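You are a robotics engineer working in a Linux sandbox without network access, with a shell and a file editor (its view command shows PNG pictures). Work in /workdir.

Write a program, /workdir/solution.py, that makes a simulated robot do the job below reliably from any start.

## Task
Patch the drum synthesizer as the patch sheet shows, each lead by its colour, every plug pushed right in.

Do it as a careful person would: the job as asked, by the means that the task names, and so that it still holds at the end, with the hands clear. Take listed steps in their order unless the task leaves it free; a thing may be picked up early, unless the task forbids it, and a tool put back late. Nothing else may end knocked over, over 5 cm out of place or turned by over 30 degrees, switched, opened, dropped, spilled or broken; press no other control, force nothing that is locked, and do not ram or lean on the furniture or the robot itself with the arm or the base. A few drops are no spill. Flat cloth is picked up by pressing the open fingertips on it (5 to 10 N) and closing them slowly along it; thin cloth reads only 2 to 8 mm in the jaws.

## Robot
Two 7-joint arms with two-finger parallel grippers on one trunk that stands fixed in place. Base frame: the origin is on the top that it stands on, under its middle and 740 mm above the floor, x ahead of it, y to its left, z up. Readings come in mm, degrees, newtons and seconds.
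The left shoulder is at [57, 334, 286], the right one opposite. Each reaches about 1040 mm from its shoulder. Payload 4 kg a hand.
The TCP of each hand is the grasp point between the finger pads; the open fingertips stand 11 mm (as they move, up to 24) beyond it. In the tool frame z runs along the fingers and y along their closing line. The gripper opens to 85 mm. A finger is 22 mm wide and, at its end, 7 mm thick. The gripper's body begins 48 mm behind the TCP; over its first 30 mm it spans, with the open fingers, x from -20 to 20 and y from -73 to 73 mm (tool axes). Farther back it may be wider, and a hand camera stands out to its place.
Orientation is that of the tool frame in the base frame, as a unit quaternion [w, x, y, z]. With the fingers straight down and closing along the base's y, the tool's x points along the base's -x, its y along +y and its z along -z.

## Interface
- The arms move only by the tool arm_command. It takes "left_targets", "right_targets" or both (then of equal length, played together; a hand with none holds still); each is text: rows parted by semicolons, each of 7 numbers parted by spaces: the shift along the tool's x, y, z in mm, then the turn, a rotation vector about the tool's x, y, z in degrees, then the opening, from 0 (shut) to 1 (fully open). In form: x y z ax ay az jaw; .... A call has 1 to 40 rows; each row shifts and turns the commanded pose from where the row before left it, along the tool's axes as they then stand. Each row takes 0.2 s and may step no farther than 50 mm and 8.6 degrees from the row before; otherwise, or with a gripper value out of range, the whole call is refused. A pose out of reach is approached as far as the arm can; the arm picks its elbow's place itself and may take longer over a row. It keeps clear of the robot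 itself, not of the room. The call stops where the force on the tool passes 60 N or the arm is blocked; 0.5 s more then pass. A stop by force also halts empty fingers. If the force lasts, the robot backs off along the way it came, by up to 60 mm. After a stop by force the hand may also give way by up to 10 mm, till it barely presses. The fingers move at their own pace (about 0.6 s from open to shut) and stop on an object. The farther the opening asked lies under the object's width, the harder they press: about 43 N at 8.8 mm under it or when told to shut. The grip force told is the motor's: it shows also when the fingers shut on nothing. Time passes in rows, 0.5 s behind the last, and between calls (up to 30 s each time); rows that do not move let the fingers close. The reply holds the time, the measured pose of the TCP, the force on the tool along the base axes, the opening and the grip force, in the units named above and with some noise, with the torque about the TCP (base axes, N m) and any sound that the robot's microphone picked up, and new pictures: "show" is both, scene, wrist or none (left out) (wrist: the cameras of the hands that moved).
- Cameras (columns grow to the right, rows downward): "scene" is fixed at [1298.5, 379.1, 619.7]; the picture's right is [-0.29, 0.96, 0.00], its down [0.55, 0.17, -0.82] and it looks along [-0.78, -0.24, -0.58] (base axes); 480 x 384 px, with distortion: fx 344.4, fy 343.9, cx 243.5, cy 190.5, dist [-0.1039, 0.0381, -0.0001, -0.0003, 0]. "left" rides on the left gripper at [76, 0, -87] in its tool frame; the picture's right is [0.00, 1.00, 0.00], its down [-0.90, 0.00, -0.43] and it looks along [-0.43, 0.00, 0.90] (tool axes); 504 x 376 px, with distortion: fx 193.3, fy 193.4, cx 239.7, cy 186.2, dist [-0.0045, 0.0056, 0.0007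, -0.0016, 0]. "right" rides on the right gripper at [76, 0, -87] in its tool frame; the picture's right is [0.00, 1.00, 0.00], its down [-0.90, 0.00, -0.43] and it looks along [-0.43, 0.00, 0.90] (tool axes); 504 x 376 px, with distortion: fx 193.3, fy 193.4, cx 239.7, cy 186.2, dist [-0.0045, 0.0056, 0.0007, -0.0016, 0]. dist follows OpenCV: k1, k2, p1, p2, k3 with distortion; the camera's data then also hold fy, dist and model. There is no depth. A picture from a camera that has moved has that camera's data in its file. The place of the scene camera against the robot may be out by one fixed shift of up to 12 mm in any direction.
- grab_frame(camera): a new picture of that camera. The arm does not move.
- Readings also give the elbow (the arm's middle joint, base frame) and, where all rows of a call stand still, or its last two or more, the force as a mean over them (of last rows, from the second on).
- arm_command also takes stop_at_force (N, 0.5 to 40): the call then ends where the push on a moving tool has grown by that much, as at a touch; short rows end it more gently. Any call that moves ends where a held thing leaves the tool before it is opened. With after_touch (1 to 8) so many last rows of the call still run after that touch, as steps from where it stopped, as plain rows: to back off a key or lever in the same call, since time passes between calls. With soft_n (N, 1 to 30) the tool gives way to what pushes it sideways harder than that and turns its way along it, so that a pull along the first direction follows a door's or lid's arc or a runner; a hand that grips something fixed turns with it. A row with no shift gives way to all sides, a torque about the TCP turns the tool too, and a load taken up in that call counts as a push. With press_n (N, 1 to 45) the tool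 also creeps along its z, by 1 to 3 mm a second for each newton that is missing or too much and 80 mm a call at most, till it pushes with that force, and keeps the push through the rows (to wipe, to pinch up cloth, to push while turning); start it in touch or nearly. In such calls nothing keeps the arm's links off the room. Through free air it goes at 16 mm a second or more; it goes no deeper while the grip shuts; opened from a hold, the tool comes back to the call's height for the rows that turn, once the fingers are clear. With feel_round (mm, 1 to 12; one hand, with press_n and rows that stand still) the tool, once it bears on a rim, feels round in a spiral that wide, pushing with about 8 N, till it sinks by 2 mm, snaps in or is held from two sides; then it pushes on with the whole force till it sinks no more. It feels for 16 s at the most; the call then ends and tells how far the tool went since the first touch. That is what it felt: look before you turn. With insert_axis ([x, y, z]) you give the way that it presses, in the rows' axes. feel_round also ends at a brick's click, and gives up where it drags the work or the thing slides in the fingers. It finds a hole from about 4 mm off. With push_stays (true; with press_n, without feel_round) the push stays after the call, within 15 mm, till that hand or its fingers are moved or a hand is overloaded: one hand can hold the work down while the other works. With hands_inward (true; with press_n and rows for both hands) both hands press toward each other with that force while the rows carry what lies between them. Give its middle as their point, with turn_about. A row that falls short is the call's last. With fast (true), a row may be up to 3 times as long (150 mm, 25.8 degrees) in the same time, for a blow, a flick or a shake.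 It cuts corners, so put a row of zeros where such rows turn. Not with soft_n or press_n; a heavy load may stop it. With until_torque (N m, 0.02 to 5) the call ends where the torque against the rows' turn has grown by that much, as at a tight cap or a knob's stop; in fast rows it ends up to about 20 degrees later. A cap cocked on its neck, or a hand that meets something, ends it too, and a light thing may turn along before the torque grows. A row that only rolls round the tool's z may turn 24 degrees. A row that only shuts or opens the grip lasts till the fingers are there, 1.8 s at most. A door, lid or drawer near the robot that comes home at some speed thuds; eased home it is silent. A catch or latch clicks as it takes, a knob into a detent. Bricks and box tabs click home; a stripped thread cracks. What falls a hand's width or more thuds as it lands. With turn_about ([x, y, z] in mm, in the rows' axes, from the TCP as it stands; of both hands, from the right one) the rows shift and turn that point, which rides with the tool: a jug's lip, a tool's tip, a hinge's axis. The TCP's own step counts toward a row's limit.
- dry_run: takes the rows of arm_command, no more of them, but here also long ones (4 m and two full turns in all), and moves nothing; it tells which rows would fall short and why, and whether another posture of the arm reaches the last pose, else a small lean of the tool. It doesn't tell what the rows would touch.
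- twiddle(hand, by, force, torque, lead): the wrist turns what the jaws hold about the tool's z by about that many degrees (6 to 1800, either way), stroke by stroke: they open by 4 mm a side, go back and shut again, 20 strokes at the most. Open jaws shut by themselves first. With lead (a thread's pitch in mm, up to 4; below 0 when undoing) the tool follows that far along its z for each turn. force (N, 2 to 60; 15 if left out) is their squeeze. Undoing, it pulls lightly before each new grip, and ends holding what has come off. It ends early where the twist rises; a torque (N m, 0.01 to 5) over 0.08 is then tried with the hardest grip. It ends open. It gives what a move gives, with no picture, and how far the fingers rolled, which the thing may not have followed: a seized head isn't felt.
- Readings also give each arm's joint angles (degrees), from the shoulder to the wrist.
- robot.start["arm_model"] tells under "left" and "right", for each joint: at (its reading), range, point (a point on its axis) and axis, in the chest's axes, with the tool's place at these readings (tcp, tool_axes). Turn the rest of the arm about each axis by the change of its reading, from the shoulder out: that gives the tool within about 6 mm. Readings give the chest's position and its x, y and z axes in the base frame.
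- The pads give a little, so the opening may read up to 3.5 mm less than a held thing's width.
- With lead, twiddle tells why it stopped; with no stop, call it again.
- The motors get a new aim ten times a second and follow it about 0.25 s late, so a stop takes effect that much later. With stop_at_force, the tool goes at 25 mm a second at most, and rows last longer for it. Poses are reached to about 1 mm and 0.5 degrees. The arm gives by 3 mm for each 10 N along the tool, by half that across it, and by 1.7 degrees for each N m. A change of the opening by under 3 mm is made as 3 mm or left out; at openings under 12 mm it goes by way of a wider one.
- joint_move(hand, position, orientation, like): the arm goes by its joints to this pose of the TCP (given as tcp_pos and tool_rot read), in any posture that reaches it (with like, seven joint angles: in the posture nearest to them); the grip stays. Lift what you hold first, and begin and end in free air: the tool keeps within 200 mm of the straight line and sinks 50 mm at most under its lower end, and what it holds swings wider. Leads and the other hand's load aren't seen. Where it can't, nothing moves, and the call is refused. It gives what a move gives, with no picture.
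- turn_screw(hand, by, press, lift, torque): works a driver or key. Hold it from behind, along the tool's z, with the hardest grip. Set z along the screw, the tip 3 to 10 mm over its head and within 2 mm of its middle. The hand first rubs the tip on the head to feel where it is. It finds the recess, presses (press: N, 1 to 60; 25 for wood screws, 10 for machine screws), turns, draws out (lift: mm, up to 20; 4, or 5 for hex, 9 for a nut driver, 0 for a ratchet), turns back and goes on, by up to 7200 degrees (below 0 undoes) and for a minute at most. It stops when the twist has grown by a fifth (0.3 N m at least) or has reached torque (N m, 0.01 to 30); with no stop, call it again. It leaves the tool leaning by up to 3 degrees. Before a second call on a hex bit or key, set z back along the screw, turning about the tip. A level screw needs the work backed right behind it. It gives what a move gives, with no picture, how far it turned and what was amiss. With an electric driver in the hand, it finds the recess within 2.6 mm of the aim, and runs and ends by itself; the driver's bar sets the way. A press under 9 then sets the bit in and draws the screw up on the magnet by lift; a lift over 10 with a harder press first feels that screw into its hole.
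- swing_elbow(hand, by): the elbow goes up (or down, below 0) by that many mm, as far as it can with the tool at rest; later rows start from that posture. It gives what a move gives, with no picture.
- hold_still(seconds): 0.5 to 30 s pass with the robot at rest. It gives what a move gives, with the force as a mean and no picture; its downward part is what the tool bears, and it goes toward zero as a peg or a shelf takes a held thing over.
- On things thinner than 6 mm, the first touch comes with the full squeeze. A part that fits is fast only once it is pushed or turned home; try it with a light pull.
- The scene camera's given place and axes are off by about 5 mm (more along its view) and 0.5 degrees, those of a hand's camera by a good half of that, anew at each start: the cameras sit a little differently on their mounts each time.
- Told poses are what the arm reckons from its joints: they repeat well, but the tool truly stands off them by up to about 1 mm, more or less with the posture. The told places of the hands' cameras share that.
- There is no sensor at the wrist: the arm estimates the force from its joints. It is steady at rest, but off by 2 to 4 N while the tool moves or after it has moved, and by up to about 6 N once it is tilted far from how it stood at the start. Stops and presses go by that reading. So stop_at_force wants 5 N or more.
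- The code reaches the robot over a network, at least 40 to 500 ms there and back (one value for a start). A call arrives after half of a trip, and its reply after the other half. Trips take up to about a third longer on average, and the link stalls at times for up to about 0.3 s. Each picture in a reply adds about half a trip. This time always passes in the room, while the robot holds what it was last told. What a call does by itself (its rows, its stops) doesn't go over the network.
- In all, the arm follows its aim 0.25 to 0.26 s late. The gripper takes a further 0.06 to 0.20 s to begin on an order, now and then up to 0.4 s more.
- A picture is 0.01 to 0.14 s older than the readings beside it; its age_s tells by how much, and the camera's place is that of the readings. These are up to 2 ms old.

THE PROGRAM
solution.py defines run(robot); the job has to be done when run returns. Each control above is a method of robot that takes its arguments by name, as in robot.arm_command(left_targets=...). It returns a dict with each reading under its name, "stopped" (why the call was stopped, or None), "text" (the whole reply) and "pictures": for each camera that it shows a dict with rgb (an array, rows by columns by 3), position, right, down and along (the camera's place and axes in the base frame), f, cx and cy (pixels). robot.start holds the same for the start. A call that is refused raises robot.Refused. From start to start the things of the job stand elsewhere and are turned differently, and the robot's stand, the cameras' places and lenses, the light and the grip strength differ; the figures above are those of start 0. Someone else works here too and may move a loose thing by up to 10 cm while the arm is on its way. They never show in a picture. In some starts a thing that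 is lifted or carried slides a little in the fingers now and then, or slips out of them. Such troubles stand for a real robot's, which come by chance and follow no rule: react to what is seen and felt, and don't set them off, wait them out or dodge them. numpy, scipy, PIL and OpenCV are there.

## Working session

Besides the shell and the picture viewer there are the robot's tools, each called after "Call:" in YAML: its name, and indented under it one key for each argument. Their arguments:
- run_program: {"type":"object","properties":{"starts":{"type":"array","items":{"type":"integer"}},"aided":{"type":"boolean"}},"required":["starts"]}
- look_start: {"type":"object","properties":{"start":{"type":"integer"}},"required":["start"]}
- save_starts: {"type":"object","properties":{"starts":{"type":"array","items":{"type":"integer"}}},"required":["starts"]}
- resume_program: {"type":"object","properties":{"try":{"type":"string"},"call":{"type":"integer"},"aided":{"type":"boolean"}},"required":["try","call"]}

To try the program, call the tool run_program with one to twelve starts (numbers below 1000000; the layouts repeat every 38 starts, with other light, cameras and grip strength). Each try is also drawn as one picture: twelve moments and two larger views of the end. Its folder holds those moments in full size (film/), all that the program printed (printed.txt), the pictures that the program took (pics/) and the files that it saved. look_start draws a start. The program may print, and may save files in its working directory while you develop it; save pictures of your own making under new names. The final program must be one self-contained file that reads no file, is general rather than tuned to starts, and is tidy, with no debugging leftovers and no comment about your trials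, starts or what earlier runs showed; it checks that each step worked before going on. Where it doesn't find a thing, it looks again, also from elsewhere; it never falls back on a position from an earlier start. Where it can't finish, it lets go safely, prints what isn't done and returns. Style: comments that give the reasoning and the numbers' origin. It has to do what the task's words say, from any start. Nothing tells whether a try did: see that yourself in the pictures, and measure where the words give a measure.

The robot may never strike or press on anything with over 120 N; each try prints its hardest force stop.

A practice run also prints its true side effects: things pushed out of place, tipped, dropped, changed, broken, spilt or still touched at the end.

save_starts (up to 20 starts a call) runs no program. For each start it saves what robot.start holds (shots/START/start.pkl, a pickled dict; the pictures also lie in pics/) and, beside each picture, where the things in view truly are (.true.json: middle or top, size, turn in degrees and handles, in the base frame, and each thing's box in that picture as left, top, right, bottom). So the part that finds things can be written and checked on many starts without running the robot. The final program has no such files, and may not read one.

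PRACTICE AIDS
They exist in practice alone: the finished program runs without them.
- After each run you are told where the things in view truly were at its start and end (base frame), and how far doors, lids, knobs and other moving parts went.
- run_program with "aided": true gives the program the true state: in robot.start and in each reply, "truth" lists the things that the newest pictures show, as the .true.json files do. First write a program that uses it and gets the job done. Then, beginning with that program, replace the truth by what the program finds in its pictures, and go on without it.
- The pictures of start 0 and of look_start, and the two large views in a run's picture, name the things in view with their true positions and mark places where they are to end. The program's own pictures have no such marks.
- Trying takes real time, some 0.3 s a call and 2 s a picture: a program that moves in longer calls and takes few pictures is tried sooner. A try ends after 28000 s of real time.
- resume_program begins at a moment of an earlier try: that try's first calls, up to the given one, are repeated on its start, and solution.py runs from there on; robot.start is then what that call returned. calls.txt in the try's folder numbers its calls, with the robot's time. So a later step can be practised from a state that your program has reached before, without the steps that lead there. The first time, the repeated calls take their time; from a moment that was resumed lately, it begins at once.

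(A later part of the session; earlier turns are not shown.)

Call:
run_program:
  starts: [1035,2006,2012,2014,2020,2021,2000,2049,2060,2069,2026,2074]
  aided: true

```text
start 1035: the program ran to its end; ended at 46 s after 25 calls; force stops 0; side effects: none; picture: runs/041_start1035/film.png
truly, at the start (base frame, mm): synth lead middle [585.0, 469.0, 3.0]; synth lead plug middle [682.0, 348.0, 7.0], turned 45.0 degrees; synth lead plug middle [677.0, 407.0, 7.0], turned 45.0 degrees; synth lead middle [453.0, 67.0, 14.0]; synth lead plug middle [546.0, -58.0, 18.0], turned 43.0 degrees; synth lead plug middle [542.0, 2.0, 18.0], turned 43.0 degrees; synth lead middle [343.0, -35.0, 14.0]; synth lead plug middle [436.0, -160.0, 18.0], turned 43.0 degrees; synth lead plug middle [432.0, -101.0, 18.0], turned 43.0 degrees; synth lead middle [398.0, 16.0, 14.0]; synth lead plug middle [491.0, -109.0, 18.0], turned 43.0 degrees; synth lead plug middle [487.0, -50.0, 18.0], turned 43.0 degrees; synth lead middle [578.0, 589.0, 3.0]; synth lead plug middle [672.0, 465.0, 7.0], turned 43.0 degrees; synth lead plug middle [668.0, 524.0, 7.0], turned 43.0 degrees; synth lead middle [288.0, -86.0, 14.0]
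truly, at the end (base frame, mm): synth lead middle [585.0, 469.0, 3.0]; synth lead plug middle [682.0, 348.0, 7.0], turned 45.0 degrees; synth lead plug middle [677.0, 407.0, 7.0], turned 45.0 degrees; synth lead middle [453.0, 67.0, 14.0]; synth lead plug middle [546.0, -58.0, 18.0], turned 43.0 degrees; synth lead plug middle [542.0, 2.0, 18.0], turned 43.0 degrees; synth lead middle [343.0, -35.0, 14.0]; synth lead plug middle [436.0, -160.0, 18.0], turned 43.0 degrees; synth lead plug middle [432.0, -101.0, 18.0], turned 43.0 degrees; synth lead middle [398.0, 16.0, 14.0]; synth lead plug middle [491.0, -109.0, 18.0], turned 43.0 degrees; synth lead plug middle [487.0, -50.0, 18.0], turned 43.0 degrees; synth lead middle [578.0, 589.0, 3.0]; synth lead plug middle [672.0, 465.0, 7.0], turned 43.0 degrees; synth lead plug middle [668.0, 524.0, 7.0], turned 43.0 degrees; synth lead middle [288.0, -86.0, 14.0]
0 troubles; Nothing is patched: the synthesizer is out of reach. ; real 80 cpu 10

start 2006: the program ran to its end; ended at 73 s after 53 calls; force stops 0; side effects: none; picture: runs/041_start2006/film.png
truly, at the start (base frame, mm): synth lead middle [520.0, 400.0, 3.0]; synth lead plug middle [666.0, 348.0, 7.0], turned 77.0 degrees; synth lead plug middle [630.0, 395.0, 7.0], turned 77.0 degrees; synth lead middle [417.0, 19.0, 14.0]; synth lead plug middle [517.0, -100.0, 18.0], turned 47.0 degrees; synth lead plug middle [510.0, -41.0, 18.0], turned 46.0 degrees; synth lead middle [313.0, -90.0, 14.0]; synth lead plug middle [413.0, -209.0, 18.0], turned 47.0 degrees; synth lead plug middle [406.0, -150.0, 18.0], turned 46.0 degrees; synth lead middle [365.0, -36.0, 14.0]; synth lead plug middle [465.0, -154.0, 18.0], turned 47.0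 degrees; synth lead plug middle [458.0, -95.0, 18.0], turned 46.0 degrees; synth lead middle [627.0, 597.0, 3.0]; synth lead plug middle [689.0, 455.0, 7.0], turned 30.0 degrees; synth lead plug middle [699.0, 514.0, 7.0], turned 30.0 degrees; synth lead middle [262.0, -144.0, 14.0]
truly, at the end (base frame, mm): synth lead middle [520.0, 400.0, 3.0]; synth lead middle [417.0, 19.0, 14.0]; synth lead plug middle [517.0, -100.0, 18.0], turned 47.0 degrees; synth lead plug middle [510.0, -41.0, 18.0], turned 46.0 degrees; synth lead middle [313.0, -90.0, 14.0]; synth lead plug middle [413.0, -209.0, 18.0], turned 47.0 degrees; synth lead plug middle [406.0, -150.0, 18.0], turned 46.0 degrees; synth lead middle [365.0, -36.0, 14.0]; synth lead plug middle [465.0, -154.0, 18.0], turned 47.0 degrees; synth lead plug middle [458.0, -95.0, 18.0], turned 46.0 degrees; synth lead middle [262.0, -144.0, 14.0]; synth lead plug middle [362.0, -263.0, 18.0], turned 47.0 degrees; synth lead plug middle [355.0, -204.0, 18.0], turned 46.0 degrees; brown work board middle [472.0, 10.0, 6.0], turned 46.0 degrees; patch sheet middle [248.0, 202.0, 133.0], turned 43.0 degrees; drum synthesizer middle [583.0, 126.0, 43.0], turned 46.0 degrees
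0 troubles; SURVEY True {'r': 2, 'w': 1, 'y': 2, 'b': 2, 'g': 2, 'p': 2} [1.0199999809265137, 1.0299999713897705, 1.0199999809265137] ; real 128 cpu 17

start 2012: the program ran to its end; ended at 70 s after 53 calls; force stops 0; side effects: none; picture: runs/041_start2012/film.png
truly, at the start (base frame, mm): synth lead middle [490.0, 488.0, 5.0]; synth lead plug middle [623.0, 406.0, 7.0], turned -126.0 degrees; synth lead plug middle [591.0, 496.0, 7.0], turned -82.0 degrees; synth lead middle [438.0, 72.0, 14.0]; synth lead plug middle [536.0, -49.0, 18.0], turned 45.0 degrees; synth lead plug middle [530.0, 11.0, 18.0], turned 45.0 degrees; synth lead middle [332.0, -34.0, 14.0]; synth lead plug middle [430.0, -155.0, 18.0], turned 45.0 degrees; synth lead plug middle [424.0, -96.0, 18.0], turned 45.0 degrees; synth lead middle [386.0, 19.0, 14.0]; synth lead plug middle [483.0, -102.0, 18.0], turned 45.0 degrees; synth lead plug middle [477.0, -43.0, 18.0], turned 45.0 degrees; synth lead middle [587.0, 570.0, 3.0]; synth lead plug middle [698.0, 465.0, 7.0], turned 53.0 degrees; synth lead plug middle [684.0, 515.0, 7.0], turned 54.0 degrees; synth lead middle [279.0, -87.0, 14.0]
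truly, at the end (base frame, mm): synth lead middle [490.0, 488.0, 5.0]; synth lead plug middle [623.0, 406.0, 7.0], turned -126.0 degrees; synth lead plug middle [591.0, 496.0, 7.0], turned -82.0 degrees; synth lead middle [438.0, 72.0, 14.0]; synth lead plug middle [536.0, -49.0, 18.0], turned 45.0 degrees; synth lead plug middle [530.0, 11.0, 18.0], turned 45.0 degrees; synth lead middle [332.0, -34.0, 14.0]; synth lead plug middle [430.0, -155.0, 18.0], turned 45.0 degrees; synth lead plug middle [424.0, -96.0, 18.0], turned 45.0 degrees; synth lead middle [386.0, 19.0, 14.0]; synth lead plug middle [483.0, -102.0, 18.0], turned 45.0 degrees; synth lead plug middle [477.0, -43.0, 18.0], turned 45.0 degrees; synth lead middle [587.0, 570.0, 3.0]; synth lead plug middle [698.0, 465.0, 7.0], turned 53.0 degrees; synth lead plug middle [684.0, 515.0, 7.0], turned 54.0 degrees; synth lead middle [279.0, -87.0, 14.0]
0 troubles; SURVEY True {'r': 2, 'w': 2, 'y': 1, 'b': 2, 'g': 0, 'p': 1} [1.0, 0.8700000047683716, 0.7200000286102295] ; real 118 cpu 17

start 2014: the program ran to its end; ended at 79 s after 51 calls; force stops 0; side effects: none; picture: runs/041_start2014/film.png
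truly, at the start (base frame, mm): synth lead middle [455.0, 479.0, 3.0]; synth lead plug middle [593.0, 407.0, 7.0], turned 69.0 degrees; synth lead plug middle [564.0, 459.0, 7.0], turned 69.0 degrees; synth lead middle [424.0, 43.0, 14.0]; synth lead plug middle [524.0, -75.0, 18.0], turned 47.0 degrees; synth lead plug middle [517.0, -15.0, 18.0], turned 47.0 degrees; synth lead middle [321.0, -66.0, 14.0]; synth lead plug middle [422.0, -184.0, 18.0], turned 47.0 degrees; synth lead plug middle [414.0, -125.0, 18.0], turned 47.0 degrees; synth lead middle [372.0, -11.0, 14.0]; synth lead plug middle [473.0, -129.0, 18.0], turned 47.0 degrees; synth lead plug middle [465.0, -70.0, 18.0], turned 47.0 degrees; synth lead middle [690.0, 449.0, 3.0]; synth lead plug middle [817.0, 359.0, 7.0], turned 61.0 degrees; synth lead plug middle [795.0, 415.0, 7.0], turned 61.0 degrees; synth lead middle [269.0, -120.0, 14.0]
truly, at the end (base frame, mm): synth lead middle [455.0, 479.0, 3.0]; synth lead plug middle [593.0, 407.0, 7.0], turned 69.0 degrees; synth lead plug middle [564.0, 459.0, 7.0], turned 69.0 degrees; synth lead middle [424.0, 43.0, 14.0]; synth lead plug middle [524.0, -75.0, 18.0], turned 47.0 degrees; synth lead plug middle [517.0, -15.0, 18.0], turned 47.0 degrees; synth lead middle [321.0, -66.0, 14.0]; synth lead plug middle [422.0, -184.0, 18.0], turned 47.0 degrees; synth lead plug middle [414.0, -125.0, 18.0], turned 47.0 degrees; synth lead middle [372.0, -11.0, 14.0]; synth lead plug middle [473.0, -129.0, 18.0], turned 47.0 degrees; synth lead plug middle [465.0, -70.0, 18.0], turned 47.0 degrees; synth lead middle [690.0, 449.0, 3.0]; synth lead plug middle [817.0, 359.0, 7.0], turned 61.0 degrees; synth lead plug middle [795.0, 415.0, 7.0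], turned 61.0 degrees; synth lead middle [269.0, -120.0, 14.0]
0 troubles; SURVEY True {'r': 2, 'w': 2, 'y': 2, 'b': 2, 'g': 2, 'p': 2} [0.9300000071525574, 0.8600000143051147, 0.800000011920929] ; real 130 cpu 14

start 2020: the program ran to its end; ended at 64 s after 50 calls; force stops 0; side effects: none; picture: runs/041_start2020/film.png
truly, at the start (base frame, mm): synth lead middle [548.0, 500.0, 3.0]; synth lead plug middle [648.0, 382.0, 7.0], turned 46.0 degrees; synth lead plug middle [641.0, 441.0, 7.0], turned 46.0 degrees; synth lead middle [446.0, 72.0, 14.0]; synth lead plug middle [539.0, -52.0, 18.0], turned 44.0 degrees; synth lead plug middle [535.0, 8.0, 18.0], turned 43.0 degrees; synth lead middle [337.0, -31.0, 14.0]; synth lead plug middle [430.0, -155.0, 18.0], turned 44.0 degrees; synth lead plug middle [426.0, -95.0, 18.0], turned 43.0 degrees; synth lead middle [391.0, 21.0, 14.0]; synth lead plug middle [485.0, -103.0, 18.0], turned 44.0 degrees; synth lead plug middle [481.0, -44.0, 18.0], turned 43.0 degrees; synth lead middle [605.0, 560.0, 3.0]; synth lead plug middle [712.0, 448.0, 7.0], turned 50.0 degrees; synth lead plug middle [702.0, 507.0, 7.0], turned 50.0 degrees; synth lead middle [282.0, -82.0, 14.0]
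truly, at the end (base frame, mm): synth lead middle [548.0, 500.0, 3.0]; synth lead plug middle [648.0, 382.0, 7.0], turned 46.0 degrees; synth lead plug middle [641.0, 441.0, 7.0], turned 46.0 degrees; synth lead middle [446.0, 72.0, 14.0]; synth lead plug middle [539.0, -52.0, 18.0], turned 44.0 degrees; synth lead plug middle [535.0, 8.0, 18.0], turned 43.0 degrees; synth lead middle [337.0, -31.0, 14.0]; synth lead plug middle [430.0, -155.0, 18.0], turned 44.0 degrees; synth lead plug middle [426.0, -95.0, 18.0], turned 43.0 degrees; synth lead middle [391.0, 21.0, 14.0]; synth lead plug middle [485.0, -103.0, 18.0], turned 44.0 degrees; synth lead plug middle [481.0, -44.0, 18.0], turned 43.0 degrees; synth lead middle [605.0, 560.0, 3.0]; synth lead plug middle [712.0, 448.0, 7.0], turned 50.0 degrees; synth lead plug middle [702.0, 507.0, 7.0], turned 50.0 degrees; synth lead middle [282.0, -82.0, 14.0]
0 troubles; SURVEY True {'r': 2, 'w': 2, 'y': 2, 'b': 2, 'g': 2, 'p': 2} [0.949999988079071, 0.9399999976158142, 0.9200000166893005] ; real 109 cpu 14

start 2021: the program ran to its end; ended at 71 s after 51 calls; force stops 0; side effects: none; picture: runs/041_start2021/film.png
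truly, at the start (base frame, mm): synth lead middle [566.0, 545.0, 3.0]; synth lead plug middle [630.0, 404.0, 7.0], turned 31.0 degrees; synth lead plug middle [639.0, 463.0, 7.0], turned 31.0 degrees; synth lead middle [410.0, 33.0, 14.0]; synth lead plug middle [506.0, -89.0, 18.0], turned 45.0 degrees; synth lead plug middle [501.0, -30.0, 18.0], turned 44.0 degrees; synth lead middle [303.0, -72.0, 14.0]; synth lead plug middle [399.0, -194.0, 18.0], turned 45.0 degrees; synth lead plug middle [394.0, -135.0, 18.0], turned 44.0 degrees; synth lead middle [357.0, -20.0, 14.0]; synth lead plug middle [453.0, -142.0, 18.0], turned 45.0 degrees; synth lead plug middle [447.0, -82.0, 18.0], turned 44.0 degrees; synth lead middle [668.0, 554.0, 3.0]; synth lead plug middle [726.0, 410.0, 7.0], turned 28.0 degrees; synth lead plug middle [737.0, 468.0, 7.0], turned 28.0 degrees; synth lead middle [250.0, -124.0, 14.0]
truly, at the end (base frame, mm): synth lead middle [566.0, 545.0, 3.0]; synth lead plug middle [630.0, 404.0, 7.0], turned 31.0 degrees; synth lead plug middle [639.0, 463.0, 7.0], turned 31.0 degrees; synth lead middle [410.0, 33.0, 14.0]; synth lead plug middle [506.0, -89.0, 18.0], turned 45.0 degrees; synth lead plug middle [501.0, -30.0, 18.0], turned 44.0 degrees; synth lead middle [303.0, -72.0, 14.0]; synth lead plug middle [399.0, -194.0, 18.0], turned 45.0 degrees; synth lead plug middle [394.0, -135.0, 18.0], turned 44.0 degrees; synth lead middle [357.0, -20.0, 14.0]; synth lead plug middle [453.0, -142.0, 18.0], turned 45.0 degrees; synth lead plug middle [447.0, -82.0, 18.0], turned 44.0 degrees; synth lead middle [668.0, 554.0, 3.0]; synth lead plug middle [726.0, 410.0, 7.0], turned 28.0 degrees; synth lead plug middle [737.0, 468.0, 7.0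], turned 28.0 degrees; synth lead middle [250.0, -124.0, 14.0]
0 troubles; SURVEY True {'r': 2, 'w': 1, 'y': 2, 'b': 2, 'g': 2, 'p': 2} [1.0, 0.9599999785423279, 0.9300000071525574] ; real 92 cpu 12

start 2000: the program ran to its end; ended at 91 s after 52 calls; force stops 0; side effects: none; picture: runs/041_start2000/film.png
truly, at the start (base frame, mm): synth lead middle [515.0, 476.0, 3.0]; synth lead plug middle [644.0, 390.0, 7.0], turned 62.0 degrees; synth lead plug middle [620.0, 445.0, 7.0], turned 62.0 degrees; synth lead middle [435.0, 52.0, 14.0]; synth lead plug middle [533.0, -68.0, 18.0], turned 46.0 degrees; synth lead plug middle [527.0, -9.0, 18.0], turned 45.0 degrees; synth lead middle [330.0, -55.0, 14.0]; synth lead plug middle [428.0, -175.0, 18.0], turned 46.0 degrees; synth lead plug middle [422.0, -116.0, 18.0], turned 45.0 degrees; synth lead middle [383.0, -1.0, 14.0]; synth lead plug middle [481.0, -122.0, 18.0], turned 46.0 degrees; synth lead plug middle [474.0, -62.0, 18.0], turned 45.0 degrees; synth lead middle [691.0, 542.0, 3.0]; synth lead plug middle [751.0, 399.0, 7.0], turned 29.0 degrees; synth lead plug middle [761.0, 457.0, 7.0], turned 29.0 degrees; synth lead middle [277.0, -108.0, 14.0]
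truly, at the end (base frame, mm): synth lead middle [515.0, 476.0, 3.0]; synth lead plug middle [644.0, 390.0, 7.0], turned 62.0 degrees; synth lead plug middle [620.0, 445.0, 7.0], turned 62.0 degrees; synth lead middle [435.0, 52.0, 14.0]; synth lead plug middle [533.0, -68.0, 18.0], turned 46.0 degrees; synth lead plug middle [527.0, -9.0, 18.0], turned 45.0 degrees; synth lead middle [330.0, -55.0, 14.0]; synth lead plug middle [428.0, -175.0, 18.0], turned 46.0 degrees; synth lead plug middle [422.0, -116.0, 18.0], turned 45.0 degrees; synth lead middle [383.0, -1.0, 14.0]; synth lead plug middle [481.0, -122.0, 18.0], turned 46.0 degrees; synth lead plug middle [474.0, -62.0, 18.0], turned 45.0 degrees; synth lead middle [691.0, 542.0, 3.0]; synth lead plug middle [751.0, 399.0, 7.0], turned 29.0 degrees; synth lead plug middle [761.0, 457.0, 7.0], turned 29.0 degrees; synth lead middle [277.0, -108.0, 14.0]
0 troubles; SURVEY True {'r': 2, 'w': 2, 'y': 2, 'b': 2, 'g': 2, 'p': 2} [1.600000023841858, 1.5399999618530273, 1.4299999475479126] ; real 109 cpu 12

start 2049: the program ran to its end; ended at 72 s after 51 calls; force stops 0; side effects: none; picture: runs/041_start2049/film.png
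truly, at the start (base frame, mm): synth lead middle [537.0, 547.0, 3.0]; synth lead plug middle [608.0, 409.0, 7.0], turned 33.0 degrees; synth lead plug middle [614.0, 469.0, 7.0], turned 33.0 degrees; synth lead middle [421.0, 57.0, 14.0]; synth lead plug middle [518.0, -64.0, 18.0], turned 45.0 degrees; synth lead plug middle [512.0, -5.0, 18.0], turned 45.0 degrees; synth lead middle [315.0, -50.0, 14.0]; synth lead plug middle [413.0, -171.0, 18.0], turned 45.0 degrees; synth lead plug middle [407.0, -111.0, 18.0], turned 45.0 degrees; synth lead middle [368.0, 3.0, 14.0]; synth lead plug middle [465.0, -117.0, 18.0], turned 45.0 degrees; synth lead plug middle [459.0, -58.0, 18.0], turned 45.0 degrees; synth lead middle [625.0, 482.0, 3.0]; synth lead plug middle [682.0, 340.0, 7.0], turned 48.0 degrees; synth lead plug middle [673.0, 399.0, 7.0], turned 48.0 degrees; synth lead middle [262.0, -103.0, 14.0]
truly, at the end (base frame, mm): synth lead middle [537.0, 547.0, 3.0]; synth lead plug middle [608.0, 409.0, 7.0], turned 33.0 degrees; synth lead plug middle [614.0, 469.0, 7.0], turned 33.0 degrees; synth lead middle [421.0, 57.0, 14.0]; synth lead plug middle [518.0, -64.0, 18.0], turned 45.0 degrees; synth lead plug middle [512.0, -5.0, 18.0], turned 45.0 degrees; synth lead middle [315.0, -50.0, 14.0]; synth lead plug middle [413.0, -171.0, 18.0], turned 45.0 degrees; synth lead plug middle [407.0, -111.0, 18.0], turned 45.0 degrees; synth lead middle [368.0, 3.0, 14.0]; synth lead plug middle [465.0, -117.0, 18.0], turned 45.0 degrees; synth lead plug middle [459.0, -58.0, 18.0], turned 45.0 degrees; synth lead middle [625.0, 482.0, 3.0]; synth lead plug middle [682.0, 340.0, 7.0], turned 48.0 degrees; synth lead plug middle [673.0, 399.0, 7.0], turned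 48.0 degrees; synth lead middle [262.0, -103.0, 14.0]
0 troubles; SURVEY True {'r': 2, 'w': 2, 'y': 2, 'b': 2, 'g': 2, 'p': 2} [1.2000000476837158, 1.1399999856948853, 1.0299999713897705] ; real 111 cpu 14

start 2060: the program ran to its end; ended at 78 s after 51 calls; force stops 0; side effects: none; picture: runs/041_start2060/film.png
truly, at the start (base frame, mm): synth lead middle [591.0, 468.0, 3.0]; synth lead plug middle [683.0, 343.0, 7.0], turned 42.0 degrees; synth lead plug middle [680.0, 402.0, 7.0], turned 42.0 degrees; synth lead middle [420.0, 34.0, 14.0]; synth lead plug middle [518.0, -86.0, 18.0], turned 45.0 degrees; synth lead plug middle [512.0, -27.0, 18.0], turned 45.0 degrees; synth lead middle [314.0, -72.0, 14.0]; synth lead plug middle [412.0, -193.0, 18.0], turned 45.0 degrees; synth lead plug middle [406.0, -134.0, 18.0], turned 45.0 degrees; synth lead middle [368.0, -19.0, 14.0]; synth lead plug middle [465.0, -140.0, 18.0], turned 45.0 degrees; synth lead plug middle [459.0, -80.0, 18.0], turned 45.0 degrees; synth lead middle [615.0, 569.0, 3.0]; synth lead plug middle [712.0, 448.0, 7.0], turned 45.0 degrees; synth lead plug middle [706.0, 507.0, 7.0], turned 45.0 degrees; synth lead middle [262.0, -126.0, 14.0]
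truly, at the end (base frame, mm): synth lead middle [591.0, 468.0, 3.0]; synth lead plug middle [683.0, 343.0, 7.0], turned 42.0 degrees; synth lead plug middle [680.0, 402.0, 7.0], turned 42.0 degrees; synth lead middle [420.0, 34.0, 14.0]; synth lead plug middle [518.0, -86.0, 18.0], turned 45.0 degrees; synth lead plug middle [512.0, -27.0, 18.0], turned 45.0 degrees; synth lead middle [314.0, -72.0, 14.0]; synth lead plug middle [412.0, -193.0, 18.0], turned 45.0 degrees; synth lead plug middle [406.0, -134.0, 18.0], turned 45.0 degrees; synth lead middle [368.0, -19.0, 14.0]; synth lead plug middle [465.0, -140.0, 18.0], turned 45.0 degrees; synth lead plug middle [459.0, -80.0, 18.0], turned 45.0 degrees; synth lead middle [615.0, 569.0, 3.0]; synth lead plug middle [712.0, 448.0, 7.0], turned 45.0 degrees; synth lead plug middle [706.0, 507.0, 7.0], turned 45.0 degrees; synth lead middle [262.0, -126.0, 14.0]
0 troubles; SURVEY True {'r': 1, 'w': 1, 'y': 2, 'b': 2, 'g': 2, 'p': 2} [1.0099999904632568, 1.0299999713897705, 0.9900000095367432] ; real 102 cpu 13

start 2069: the program ran to its end; ended at 63 s after 50 calls; force stops 0; side effects: none; picture: runs/041_start2069/film.png
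truly, at the start (base frame, mm): synth lead middle [594.0, 494.0, 3.0]; synth lead plug middle [660.0, 354.0, 7.0], turned 31.0 degrees; synth lead plug middle [668.0, 413.0, 7.0], turned 31.0 degrees; synth lead middle [424.0, 49.0, 14.0]; synth lead plug middle [516.0, -76.0, 18.0], turned 43.0 degrees; synth lead plug middle [512.0, -16.0, 18.0], turned 43.0 degrees; synth lead middle [314.0, -53.0, 14.0]; synth lead plug middle [406.0, -178.0, 18.0], turned 43.0 degrees; synth lead plug middle [403.0, -118.0, 18.0], turned 43.0 degrees; synth lead middle [369.0, -2.0, 14.0]; synth lead plug middle [461.0, -127.0, 18.0], turned 43.0 degrees; synth lead plug middle [458.0, -67.0, 18.0], turned 43.0 degrees; synth lead middle [588.0, 597.0, 3.0]; synth lead plug middle [682.0, 473.0, 7.0], turned 43.0 degrees; synth lead plug middle [678.0, 533.0, 7.0], turned 43.0 degrees; synth lead middle [259.0, -104.0, 14.0]
truly, at the end (base frame, mm): synth lead middle [594.0, 494.0, 3.0]; synth lead plug middle [660.0, 354.0, 7.0], turned 31.0 degrees; synth lead plug middle [668.0, 413.0, 7.0], turned 31.0 degrees; synth lead middle [424.0, 49.0, 14.0]; synth lead plug middle [516.0, -76.0, 18.0], turned 43.0 degrees; synth lead plug middle [512.0, -16.0, 18.0], turned 43.0 degrees; synth lead middle [314.0, -53.0, 14.0]; synth lead plug middle [406.0, -178.0, 18.0], turned 43.0 degrees; synth lead plug middle [403.0, -118.0, 18.0], turned 43.0 degrees; synth lead middle [369.0, -2.0, 14.0]; synth lead plug middle [461.0, -127.0, 18.0], turned 43.0 degrees; synth lead plug middle [458.0, -67.0, 18.0], turned 43.0 degrees; synth lead middle [588.0, 597.0, 3.0]; synth lead plug middle [682.0, 473.0, 7.0], turned 43.0 degrees; synth lead plug middle [678.0, 533.0, 7.0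], turned 43.0 degrees; synth lead middle [259.0, -104.0, 14.0]
0 troubles; SURVEY True {'r': 2, 'w': 2, 'y': 2, 'b': 2, 'g': 2, 'p': 2} [0.9399999976158142, 0.9599999785423279, 0.9399999976158142] ; real 107 cpu 14

start 2026: the program ran to its end; ended at 80 s after 52 calls; force stops 0; side effects: none; picture: runs/041_start2026/film.png
truly, at the start (base frame, mm): synth lead middle [541.0, 501.0, 3.0]; synth lead plug middle [661.0, 403.0, 7.0], turned 57.0 degrees; synth lead plug middle [643.0, 460.0, 7.0], turned 57.0 degrees; synth lead middle [447.0, 77.0, 14.0]; synth lead plug middle [545.0, -43.0, 18.0], turned 45.0 degrees; synth lead plug middle [539.0, 16.0, 18.0], turned 45.0 degrees; synth lead middle [341.0, -29.0, 14.0]; synth lead plug middle [439.0, -150.0, 18.0], turned 45.0 degrees; synth lead plug middle [433.0, -91.0, 18.0], turned 45.0 degrees; synth lead middle [394.0, 24.0, 14.0]; synth lead plug middle [492.0, -97.0, 18.0], turned 45.0 degrees; synth lead plug middle [486.0, -37.0, 18.0], turned 45.0 degrees; synth lead middle [659.0, 497.0, 3.0]; synth lead plug middle [779.0, 400.0, 7.0], turned 57.0 degrees; synth lead plug middle [761.0, 457.0, 7.0], turned 57.0 degrees; synth lead middle [288.0, -82.0, 14.0]
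truly, at the end (base frame, mm): synth lead middle [541.0, 501.0, 3.0]; synth lead plug middle [661.0, 403.0, 7.0], turned 57.0 degrees; synth lead plug middle [643.0, 460.0, 7.0], turned 57.0 degrees; synth lead middle [447.0, 77.0, 14.0]; synth lead plug middle [545.0, -43.0, 18.0], turned 45.0 degrees; synth lead plug middle [539.0, 16.0, 18.0], turned 45.0 degrees; synth lead middle [341.0, -29.0, 14.0]; synth lead plug middle [439.0, -150.0, 18.0], turned 45.0 degrees; synth lead plug middle [433.0, -91.0, 18.0], turned 45.0 degrees; synth lead middle [394.0, 24.0, 14.0]; synth lead plug middle [492.0, -97.0, 18.0], turned 45.0 degrees; synth lead plug middle [486.0, -37.0, 18.0], turned 45.0 degrees; synth lead middle [659.0, 497.0, 3.0]; synth lead plug middle [779.0, 400.0, 7.0], turned 57.0 degrees; synth lead plug middle [761.0, 457.0, 7.0], turned 57.0 degrees; synth lead middle [288.0, -82.0, 14.0]
0 troubles; SURVEY True {'r': 2, 'w': 2, 'y': 2, 'b': 2, 'g': 2, 'p': 2} [0.9800000190734863, 0.9599999785423279, 0.9300000071525574] ; real 128 cpu 14

start 2074: the program ran to its end; ended at 61 s after 50 calls; force stops 0; side effects: none; picture: runs/041_start2074/film.png
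truly, at the start (base frame, mm): synth lead middle [531.0, 489.0, 3.0]; synth lead plug middle [621.0, 363.0, 7.0], turned 42.0 degrees; synth lead plug middle [619.0, 423.0, 7.0], turned 42.0 degrees; synth lead middle [422.0, 48.0, 14.0]; synth lead plug middle [516.0, -75.0, 18.0], turned 44.0 degrees; synth lead plug middle [512.0, -16.0, 18.0], turned 44.0 degrees; synth lead middle [314.0, -55.0, 14.0]; synth lead plug middle [408.0, -179.0, 18.0], turned 44.0 degrees; synth lead plug middle [403.0, -120.0, 18.0], turned 44.0 degrees; synth lead middle [368.0, -4.0, 14.0]; synth lead plug middle [462.0, -127.0, 18.0], turned 44.0 degrees; synth lead plug middle [458.0, -68.0, 18.0], turned 44.0 degrees; synth lead middle [607.0, 473.0, 3.0]; synth lead plug middle [705.0, 352.0, 7.0], turned 48.0 degrees; synth lead plug middle [696.0, 411.0, 7.0], turned 48.0 degrees; synth lead middle [259.0, -107.0, 14.0]
truly, at the end (base frame, mm): synth lead middle [531.0, 489.0, 3.0]; synth lead plug middle [621.0, 363.0, 7.0], turned 42.0 degrees; synth lead plug middle [619.0, 423.0, 7.0], turned 42.0 degrees; synth lead middle [422.0, 48.0, 14.0]; synth lead plug middle [516.0, -75.0, 18.0], turned 44.0 degrees; synth lead plug middle [512.0, -16.0, 18.0], turned 44.0 degrees; synth lead middle [314.0, -55.0, 14.0]; synth lead plug middle [408.0, -179.0, 18.0], turned 44.0 degrees; synth lead plug middle [403.0, -120.0, 18.0], turned 44.0 degrees; synth lead middle [368.0, -4.0, 14.0]; synth lead plug middle [462.0, -127.0, 18.0], turned 44.0 degrees; synth lead plug middle [458.0, -68.0, 18.0], turned 44.0 degrees; synth lead middle [607.0, 473.0, 3.0]; synth lead plug middle [705.0, 352.0, 7.0], turned 48.0 degrees; synth lead plug middle [696.0, 411.0, 7.0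], turned 48.0 degrees; synth lead middle [259.0, -107.0, 14.0]
0 troubles; SURVEY True {'r': 2, 'w': 2, 'y': 2, 'b': 2, 'g': 2, 'p': 2} [0.9300000071525574, 0.8799999952316284, 0.8399999737739563] ; real 86 cpu 13
```

```bash
cd /workdir; cat runs/041_start1035/notes.txt | head -50; cat runs/041_start1035/printed.txt | head; cat runs/041_start1035/calls.txt | head -30
```

```text
#3 2s rough 0.59 [644.  153.7  61. ]
#4 2s rough 0.59 [644.  153.7  61. ]
#5 2s rough 0.59 [644.  153.7  61. ]
#11 32s survey the synthesizer is out of reach
#14 34s rough 0.64 [644.  153.4  61. ]
#18 38s survey the synthesizer is out of reach
#21 41s rough 0.64 [644.  153.4  61. ]
#25 45s survey the synthesizer is out of reach
Nothing is patched: the synthesizer is out of reach.
0 troubles; Nothing is patched: the synthesizer is out of reach. ; real 80 cpu 10
1 1.2 s arm_command
2 2.5 s arm_command
3 2.8 s grab_frame
4 5.0 s grab_frame
5 7.2 s grab_frame
6 18.1 s arm_command
7 19.4 s arm_command
8 30.7 s arm_command
9 31.7 s arm_command
10 32.9 s arm_command
11 33.9 s arm_command
12 34.1 s grab_frame
13 37.1 s arm_command
14 38.2 s arm_command
15 39.4 s arm_command
16 40.6 s arm_command
17 40.8 s grab_frame
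18 44.1 s arm_command
19 45.2 s arm_command
```

```bash
cd /workdir; ls src; wc -l src/*; cat src/20_arm*
```

```text
10_core.py
20_arm.py
30_panel.py
40_leads.py
50_room.py
60_job.py
   229 src/10_core.py
   180 src/20_arm.py
   263 src/30_panel.py
   318 src/40_leads.py
   151 src/50_room.py
   866 src/60_job.py
  2007 total


# ---------------------------------------------------------------------------
# The arms
# ---------------------------------------------------------------------------

FULL_OPENING = 85.0
UPPER_ARM, FOREARM, TOOL_LENGTH = 421.0, 314.0, 310.0       # between the arm model's joints
EASY_SPAN = 710.0   # from shoulder to wrist; in a straighter arm the elbow hangs low and swings about
LEAST_SPAN = 260.0  # at 240 the elbow is bent to its end
STILL = np.zeros(6)
TOUCH = 7.0     # N: over the reading's error of 4, under the 10 that drag the synthesizer


class Arm:
    """One arm: its readings, its moves and its camera."""

    def __init__(self, robot, name, readings):
        self.robot, self.name, self.readings = robot, name, readings
        second_joint = robot.start['arm_model'][name]['point'][1]
        self.shoulder = readings['chest position'] + second_joint @ np.array(readings['chest axes'])
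        self.opening = min(self.width, FULL_OPENING)
        self.mount = np.zeros(6)
        self.gains = np.ones(3, np.float32)
        self.heard = ''

    def reading(self, what):
        return np.array(self.readings[f'{self.name}_{what}'], float)

    @property
    def p(self):
        return self.reading('tcp_pos')

    @property
    def R(self):
        return Rotation.from_quat(self.reading('tool_rot'), scalar_first=True).as_matrix()

    @property
    def width(self):
        return float(self.reading('gripper_width'))

    @property
    def force(self):
        return self.reading('force')

    @property
    def stopped_by_force(self):
        return 'force' in (self.readings.get('stopped') or '')

    @property
    def contorted(self):
        """Long turns of the hand can tip the shoulder over, and the elbow then hangs low. They can
        also bend the wrist the other way, and its last joint then ends where the hand looks ahead."""
        angles = self.reading('joint angles')
        return abs(wrap(angles[0] + self.outward(self.p))) > 100 or angles[5] < 0

    def outward(self, place):
        return yaw_of(place - self.shoulder)

    def unwound(self, pose):
        """The pose with its yaw counted within the last joint's range, whose
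        middle lies where the camera is on the side away from the shoulder."""
        outward = self.outward(pose.p)
        return pose._replace(yaw=outward + wrap(pose.yaw - outward))

    @property
    def pose(self):
        R = self.R
        return self.unwound(Pose(self.p, yaw_of(R[:, 1]) + 90, np.degrees(np.arctan2(R[2, 0], -R[2, 2]))))

    def parts(self):
        return [self.p + part @ self.R.T for part in hand_parts(min(self.width, FULL_OPENING))]

    def joints(self, pose):
        """The shoulder, the elbow and the wrist, with the elbow as high as it can be."""
        wrist = pose.to_base((0, 0, -TOOL_LENGTH))
        span, axis = np.linalg.norm(wrist - self.shoulder), unit(wrist - self.shoulder)
        along = min((UPPER_ARM ** 2 - FOREARM ** 2 + span ** 2) / (2 * span), UPPER_ARM)
        elbow = self.shoulder + along * axis + np.sqrt(UPPER_ARM ** 2 - along ** 2) * unit(UP - axis * axis[2])
        return self.shoulder, elbow, wrist

    def span(self, pose):
        return np.linalg.norm(self.joints(pose)[2] - self.shoulder)

    def spare_reach(self, pose):
        return EASY_SPAN - self.span(pose)

    def drawn_in(self, pose):
        """The pose, moved toward the shoulder if the arm would be too straight there."""
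        for _ in range(2):
            pose = pose.moved(heading(self.outward(self.joints(pose)[2])) * min(self.spare_reach(pose), 0))
        return pose

    def lift_elbow(self):
        """The arm lets its elbow sink when the hand turns; this brings it back up."""
        lack = self.joints(self.pose)[1][2] - self.reading('elbow')[2]
        if lack > 25:
            with contextlib.suppress(self.robot.Refused):
                self.readings.update(self.robot.swing_elbow(hand=self.name, by=float(lack)))
                note('  elbow', lack, self.joints(self.pose)[1][2] - self.reading('elbow')[2], self.reading('joint angles'))

    def targets(self, rows):
        jaw = self.opening / FULL_OPENING
        return {f'{self.name}_targets': ';'.join(' '.join(f'{v:.3f}' for v in (*row, jaw)) for row in rows)}

    def rows_along(self, poses, step=48.0, swing=8.4):
        """Rows from here through the poses, a little under the interface's limits."""
        p, R, rows = self.p, self.R, []
        for pose in trace([self.pose, *map(self.unwound, poses)], step, swing):
            shift, rotation = pose.p - p, turn_between(R, pose.R)
            n = int(np.linalg.norm(rotation) / (swing + 0.1)) + 1
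            for _ in range(n):
                rows.append(np.r_[shift @ R, rotation] / n)
                R = R @ turn(rotation / n)
            p = pose.p
        return rows

    def reaches(self, *poses):
        """Whether the arm could follow this path from where it is."""
        rows = self.rows_along(poses, step=250.0, swing=25.0)
        return 'fall short' not in self.robot.dry_run(**self.targets(rows[:40]))['text']

    def call(self, rows, **options):
        """Sends rows; tells why the call stopped, if it did."""
        self.heard = ''
        for first in range(0, len(rows), 40):
            self.readings.update(self.robot.arm_command(**self.targets(rows[first:first + 40]), **options))
            lines = self.readings['text'].splitlines()
            self.heard += ' '.join(line for line in lines if line.startswith('heard'))
            why = self.readings['stopped'] or next((line for line in lines if 'out of reach' in line), None)
            if why:
                return why
        return None

    def go(self, *poses, step=48.0, **options):
        """Moves through poses and comes to rest, or raises why it didn't."""
        why = self.call(self.rows_along(poses, step) + [STILL], **options)
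        if why:
            raise Trouble(why)

    def feel(self, *poses, step=10.0, patience=3):
        """Moves until something holds the hand back; tells whether it got through.

        The reading's own error can stop it too, but not twice at one place.
        """
        ahead, stops = trace([self.pose, *map(self.unwound, poses)], step, 4.0), []
        while self.call(self.rows_along(ahead) + [STILL], stop_at_force=TOUCH):
            here = self.pose
            note('  stop', str(self.readings['stopped'])[17:70], here.p, here.yaw, here.pitch, self.force, 'to', ahead[-1].p)
            if len(stops) == patience or any(here.apart(stop) < 18 for stop in stops):
                return False
            stops.append(here)
            ahead = ahead[np.argmin([pose.apart(here) for pose in ahead]) + 1:] or ahead[-1:]
        return True

    def set_fingers(self, opening):
        self.opening = opening
        self.call([STILL])

    def wait(self, seconds):
        for left in range(seconds, 0, -30):
            self.readings.update(self.robot.hold_still(seconds=min(left, 30)))

    def unfold(self, pose):
        """Goes by the joints to a pose, with the elbow up and no joint near its end."""
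        outward = self.outward(pose.p)
        like = [-outward, 35, 0, 75, 0, 60, wrap(outward - pose.yaw)]
        try:
            self.readings.update(self.robot.joint_move(
                hand=self.name, position=pose.p.tolist(), like=[float(angle) for angle in like],
                orientation=Rotation.from_matrix(pose.R).as_quat(scalar_first=True).tolist()))
        except self.robot.Refused:
            return False
        return np.linalg.norm(self.p - pose.p) < 10

    def picture(self):
        reply = self.robot.grab_frame(camera=self.name)
        view = View(self.name, reply['pictures'][self.name], self.gains, self.mount)
        view.hide(self.parts()[:-1])    # the last part is the camera itself
        return view
```

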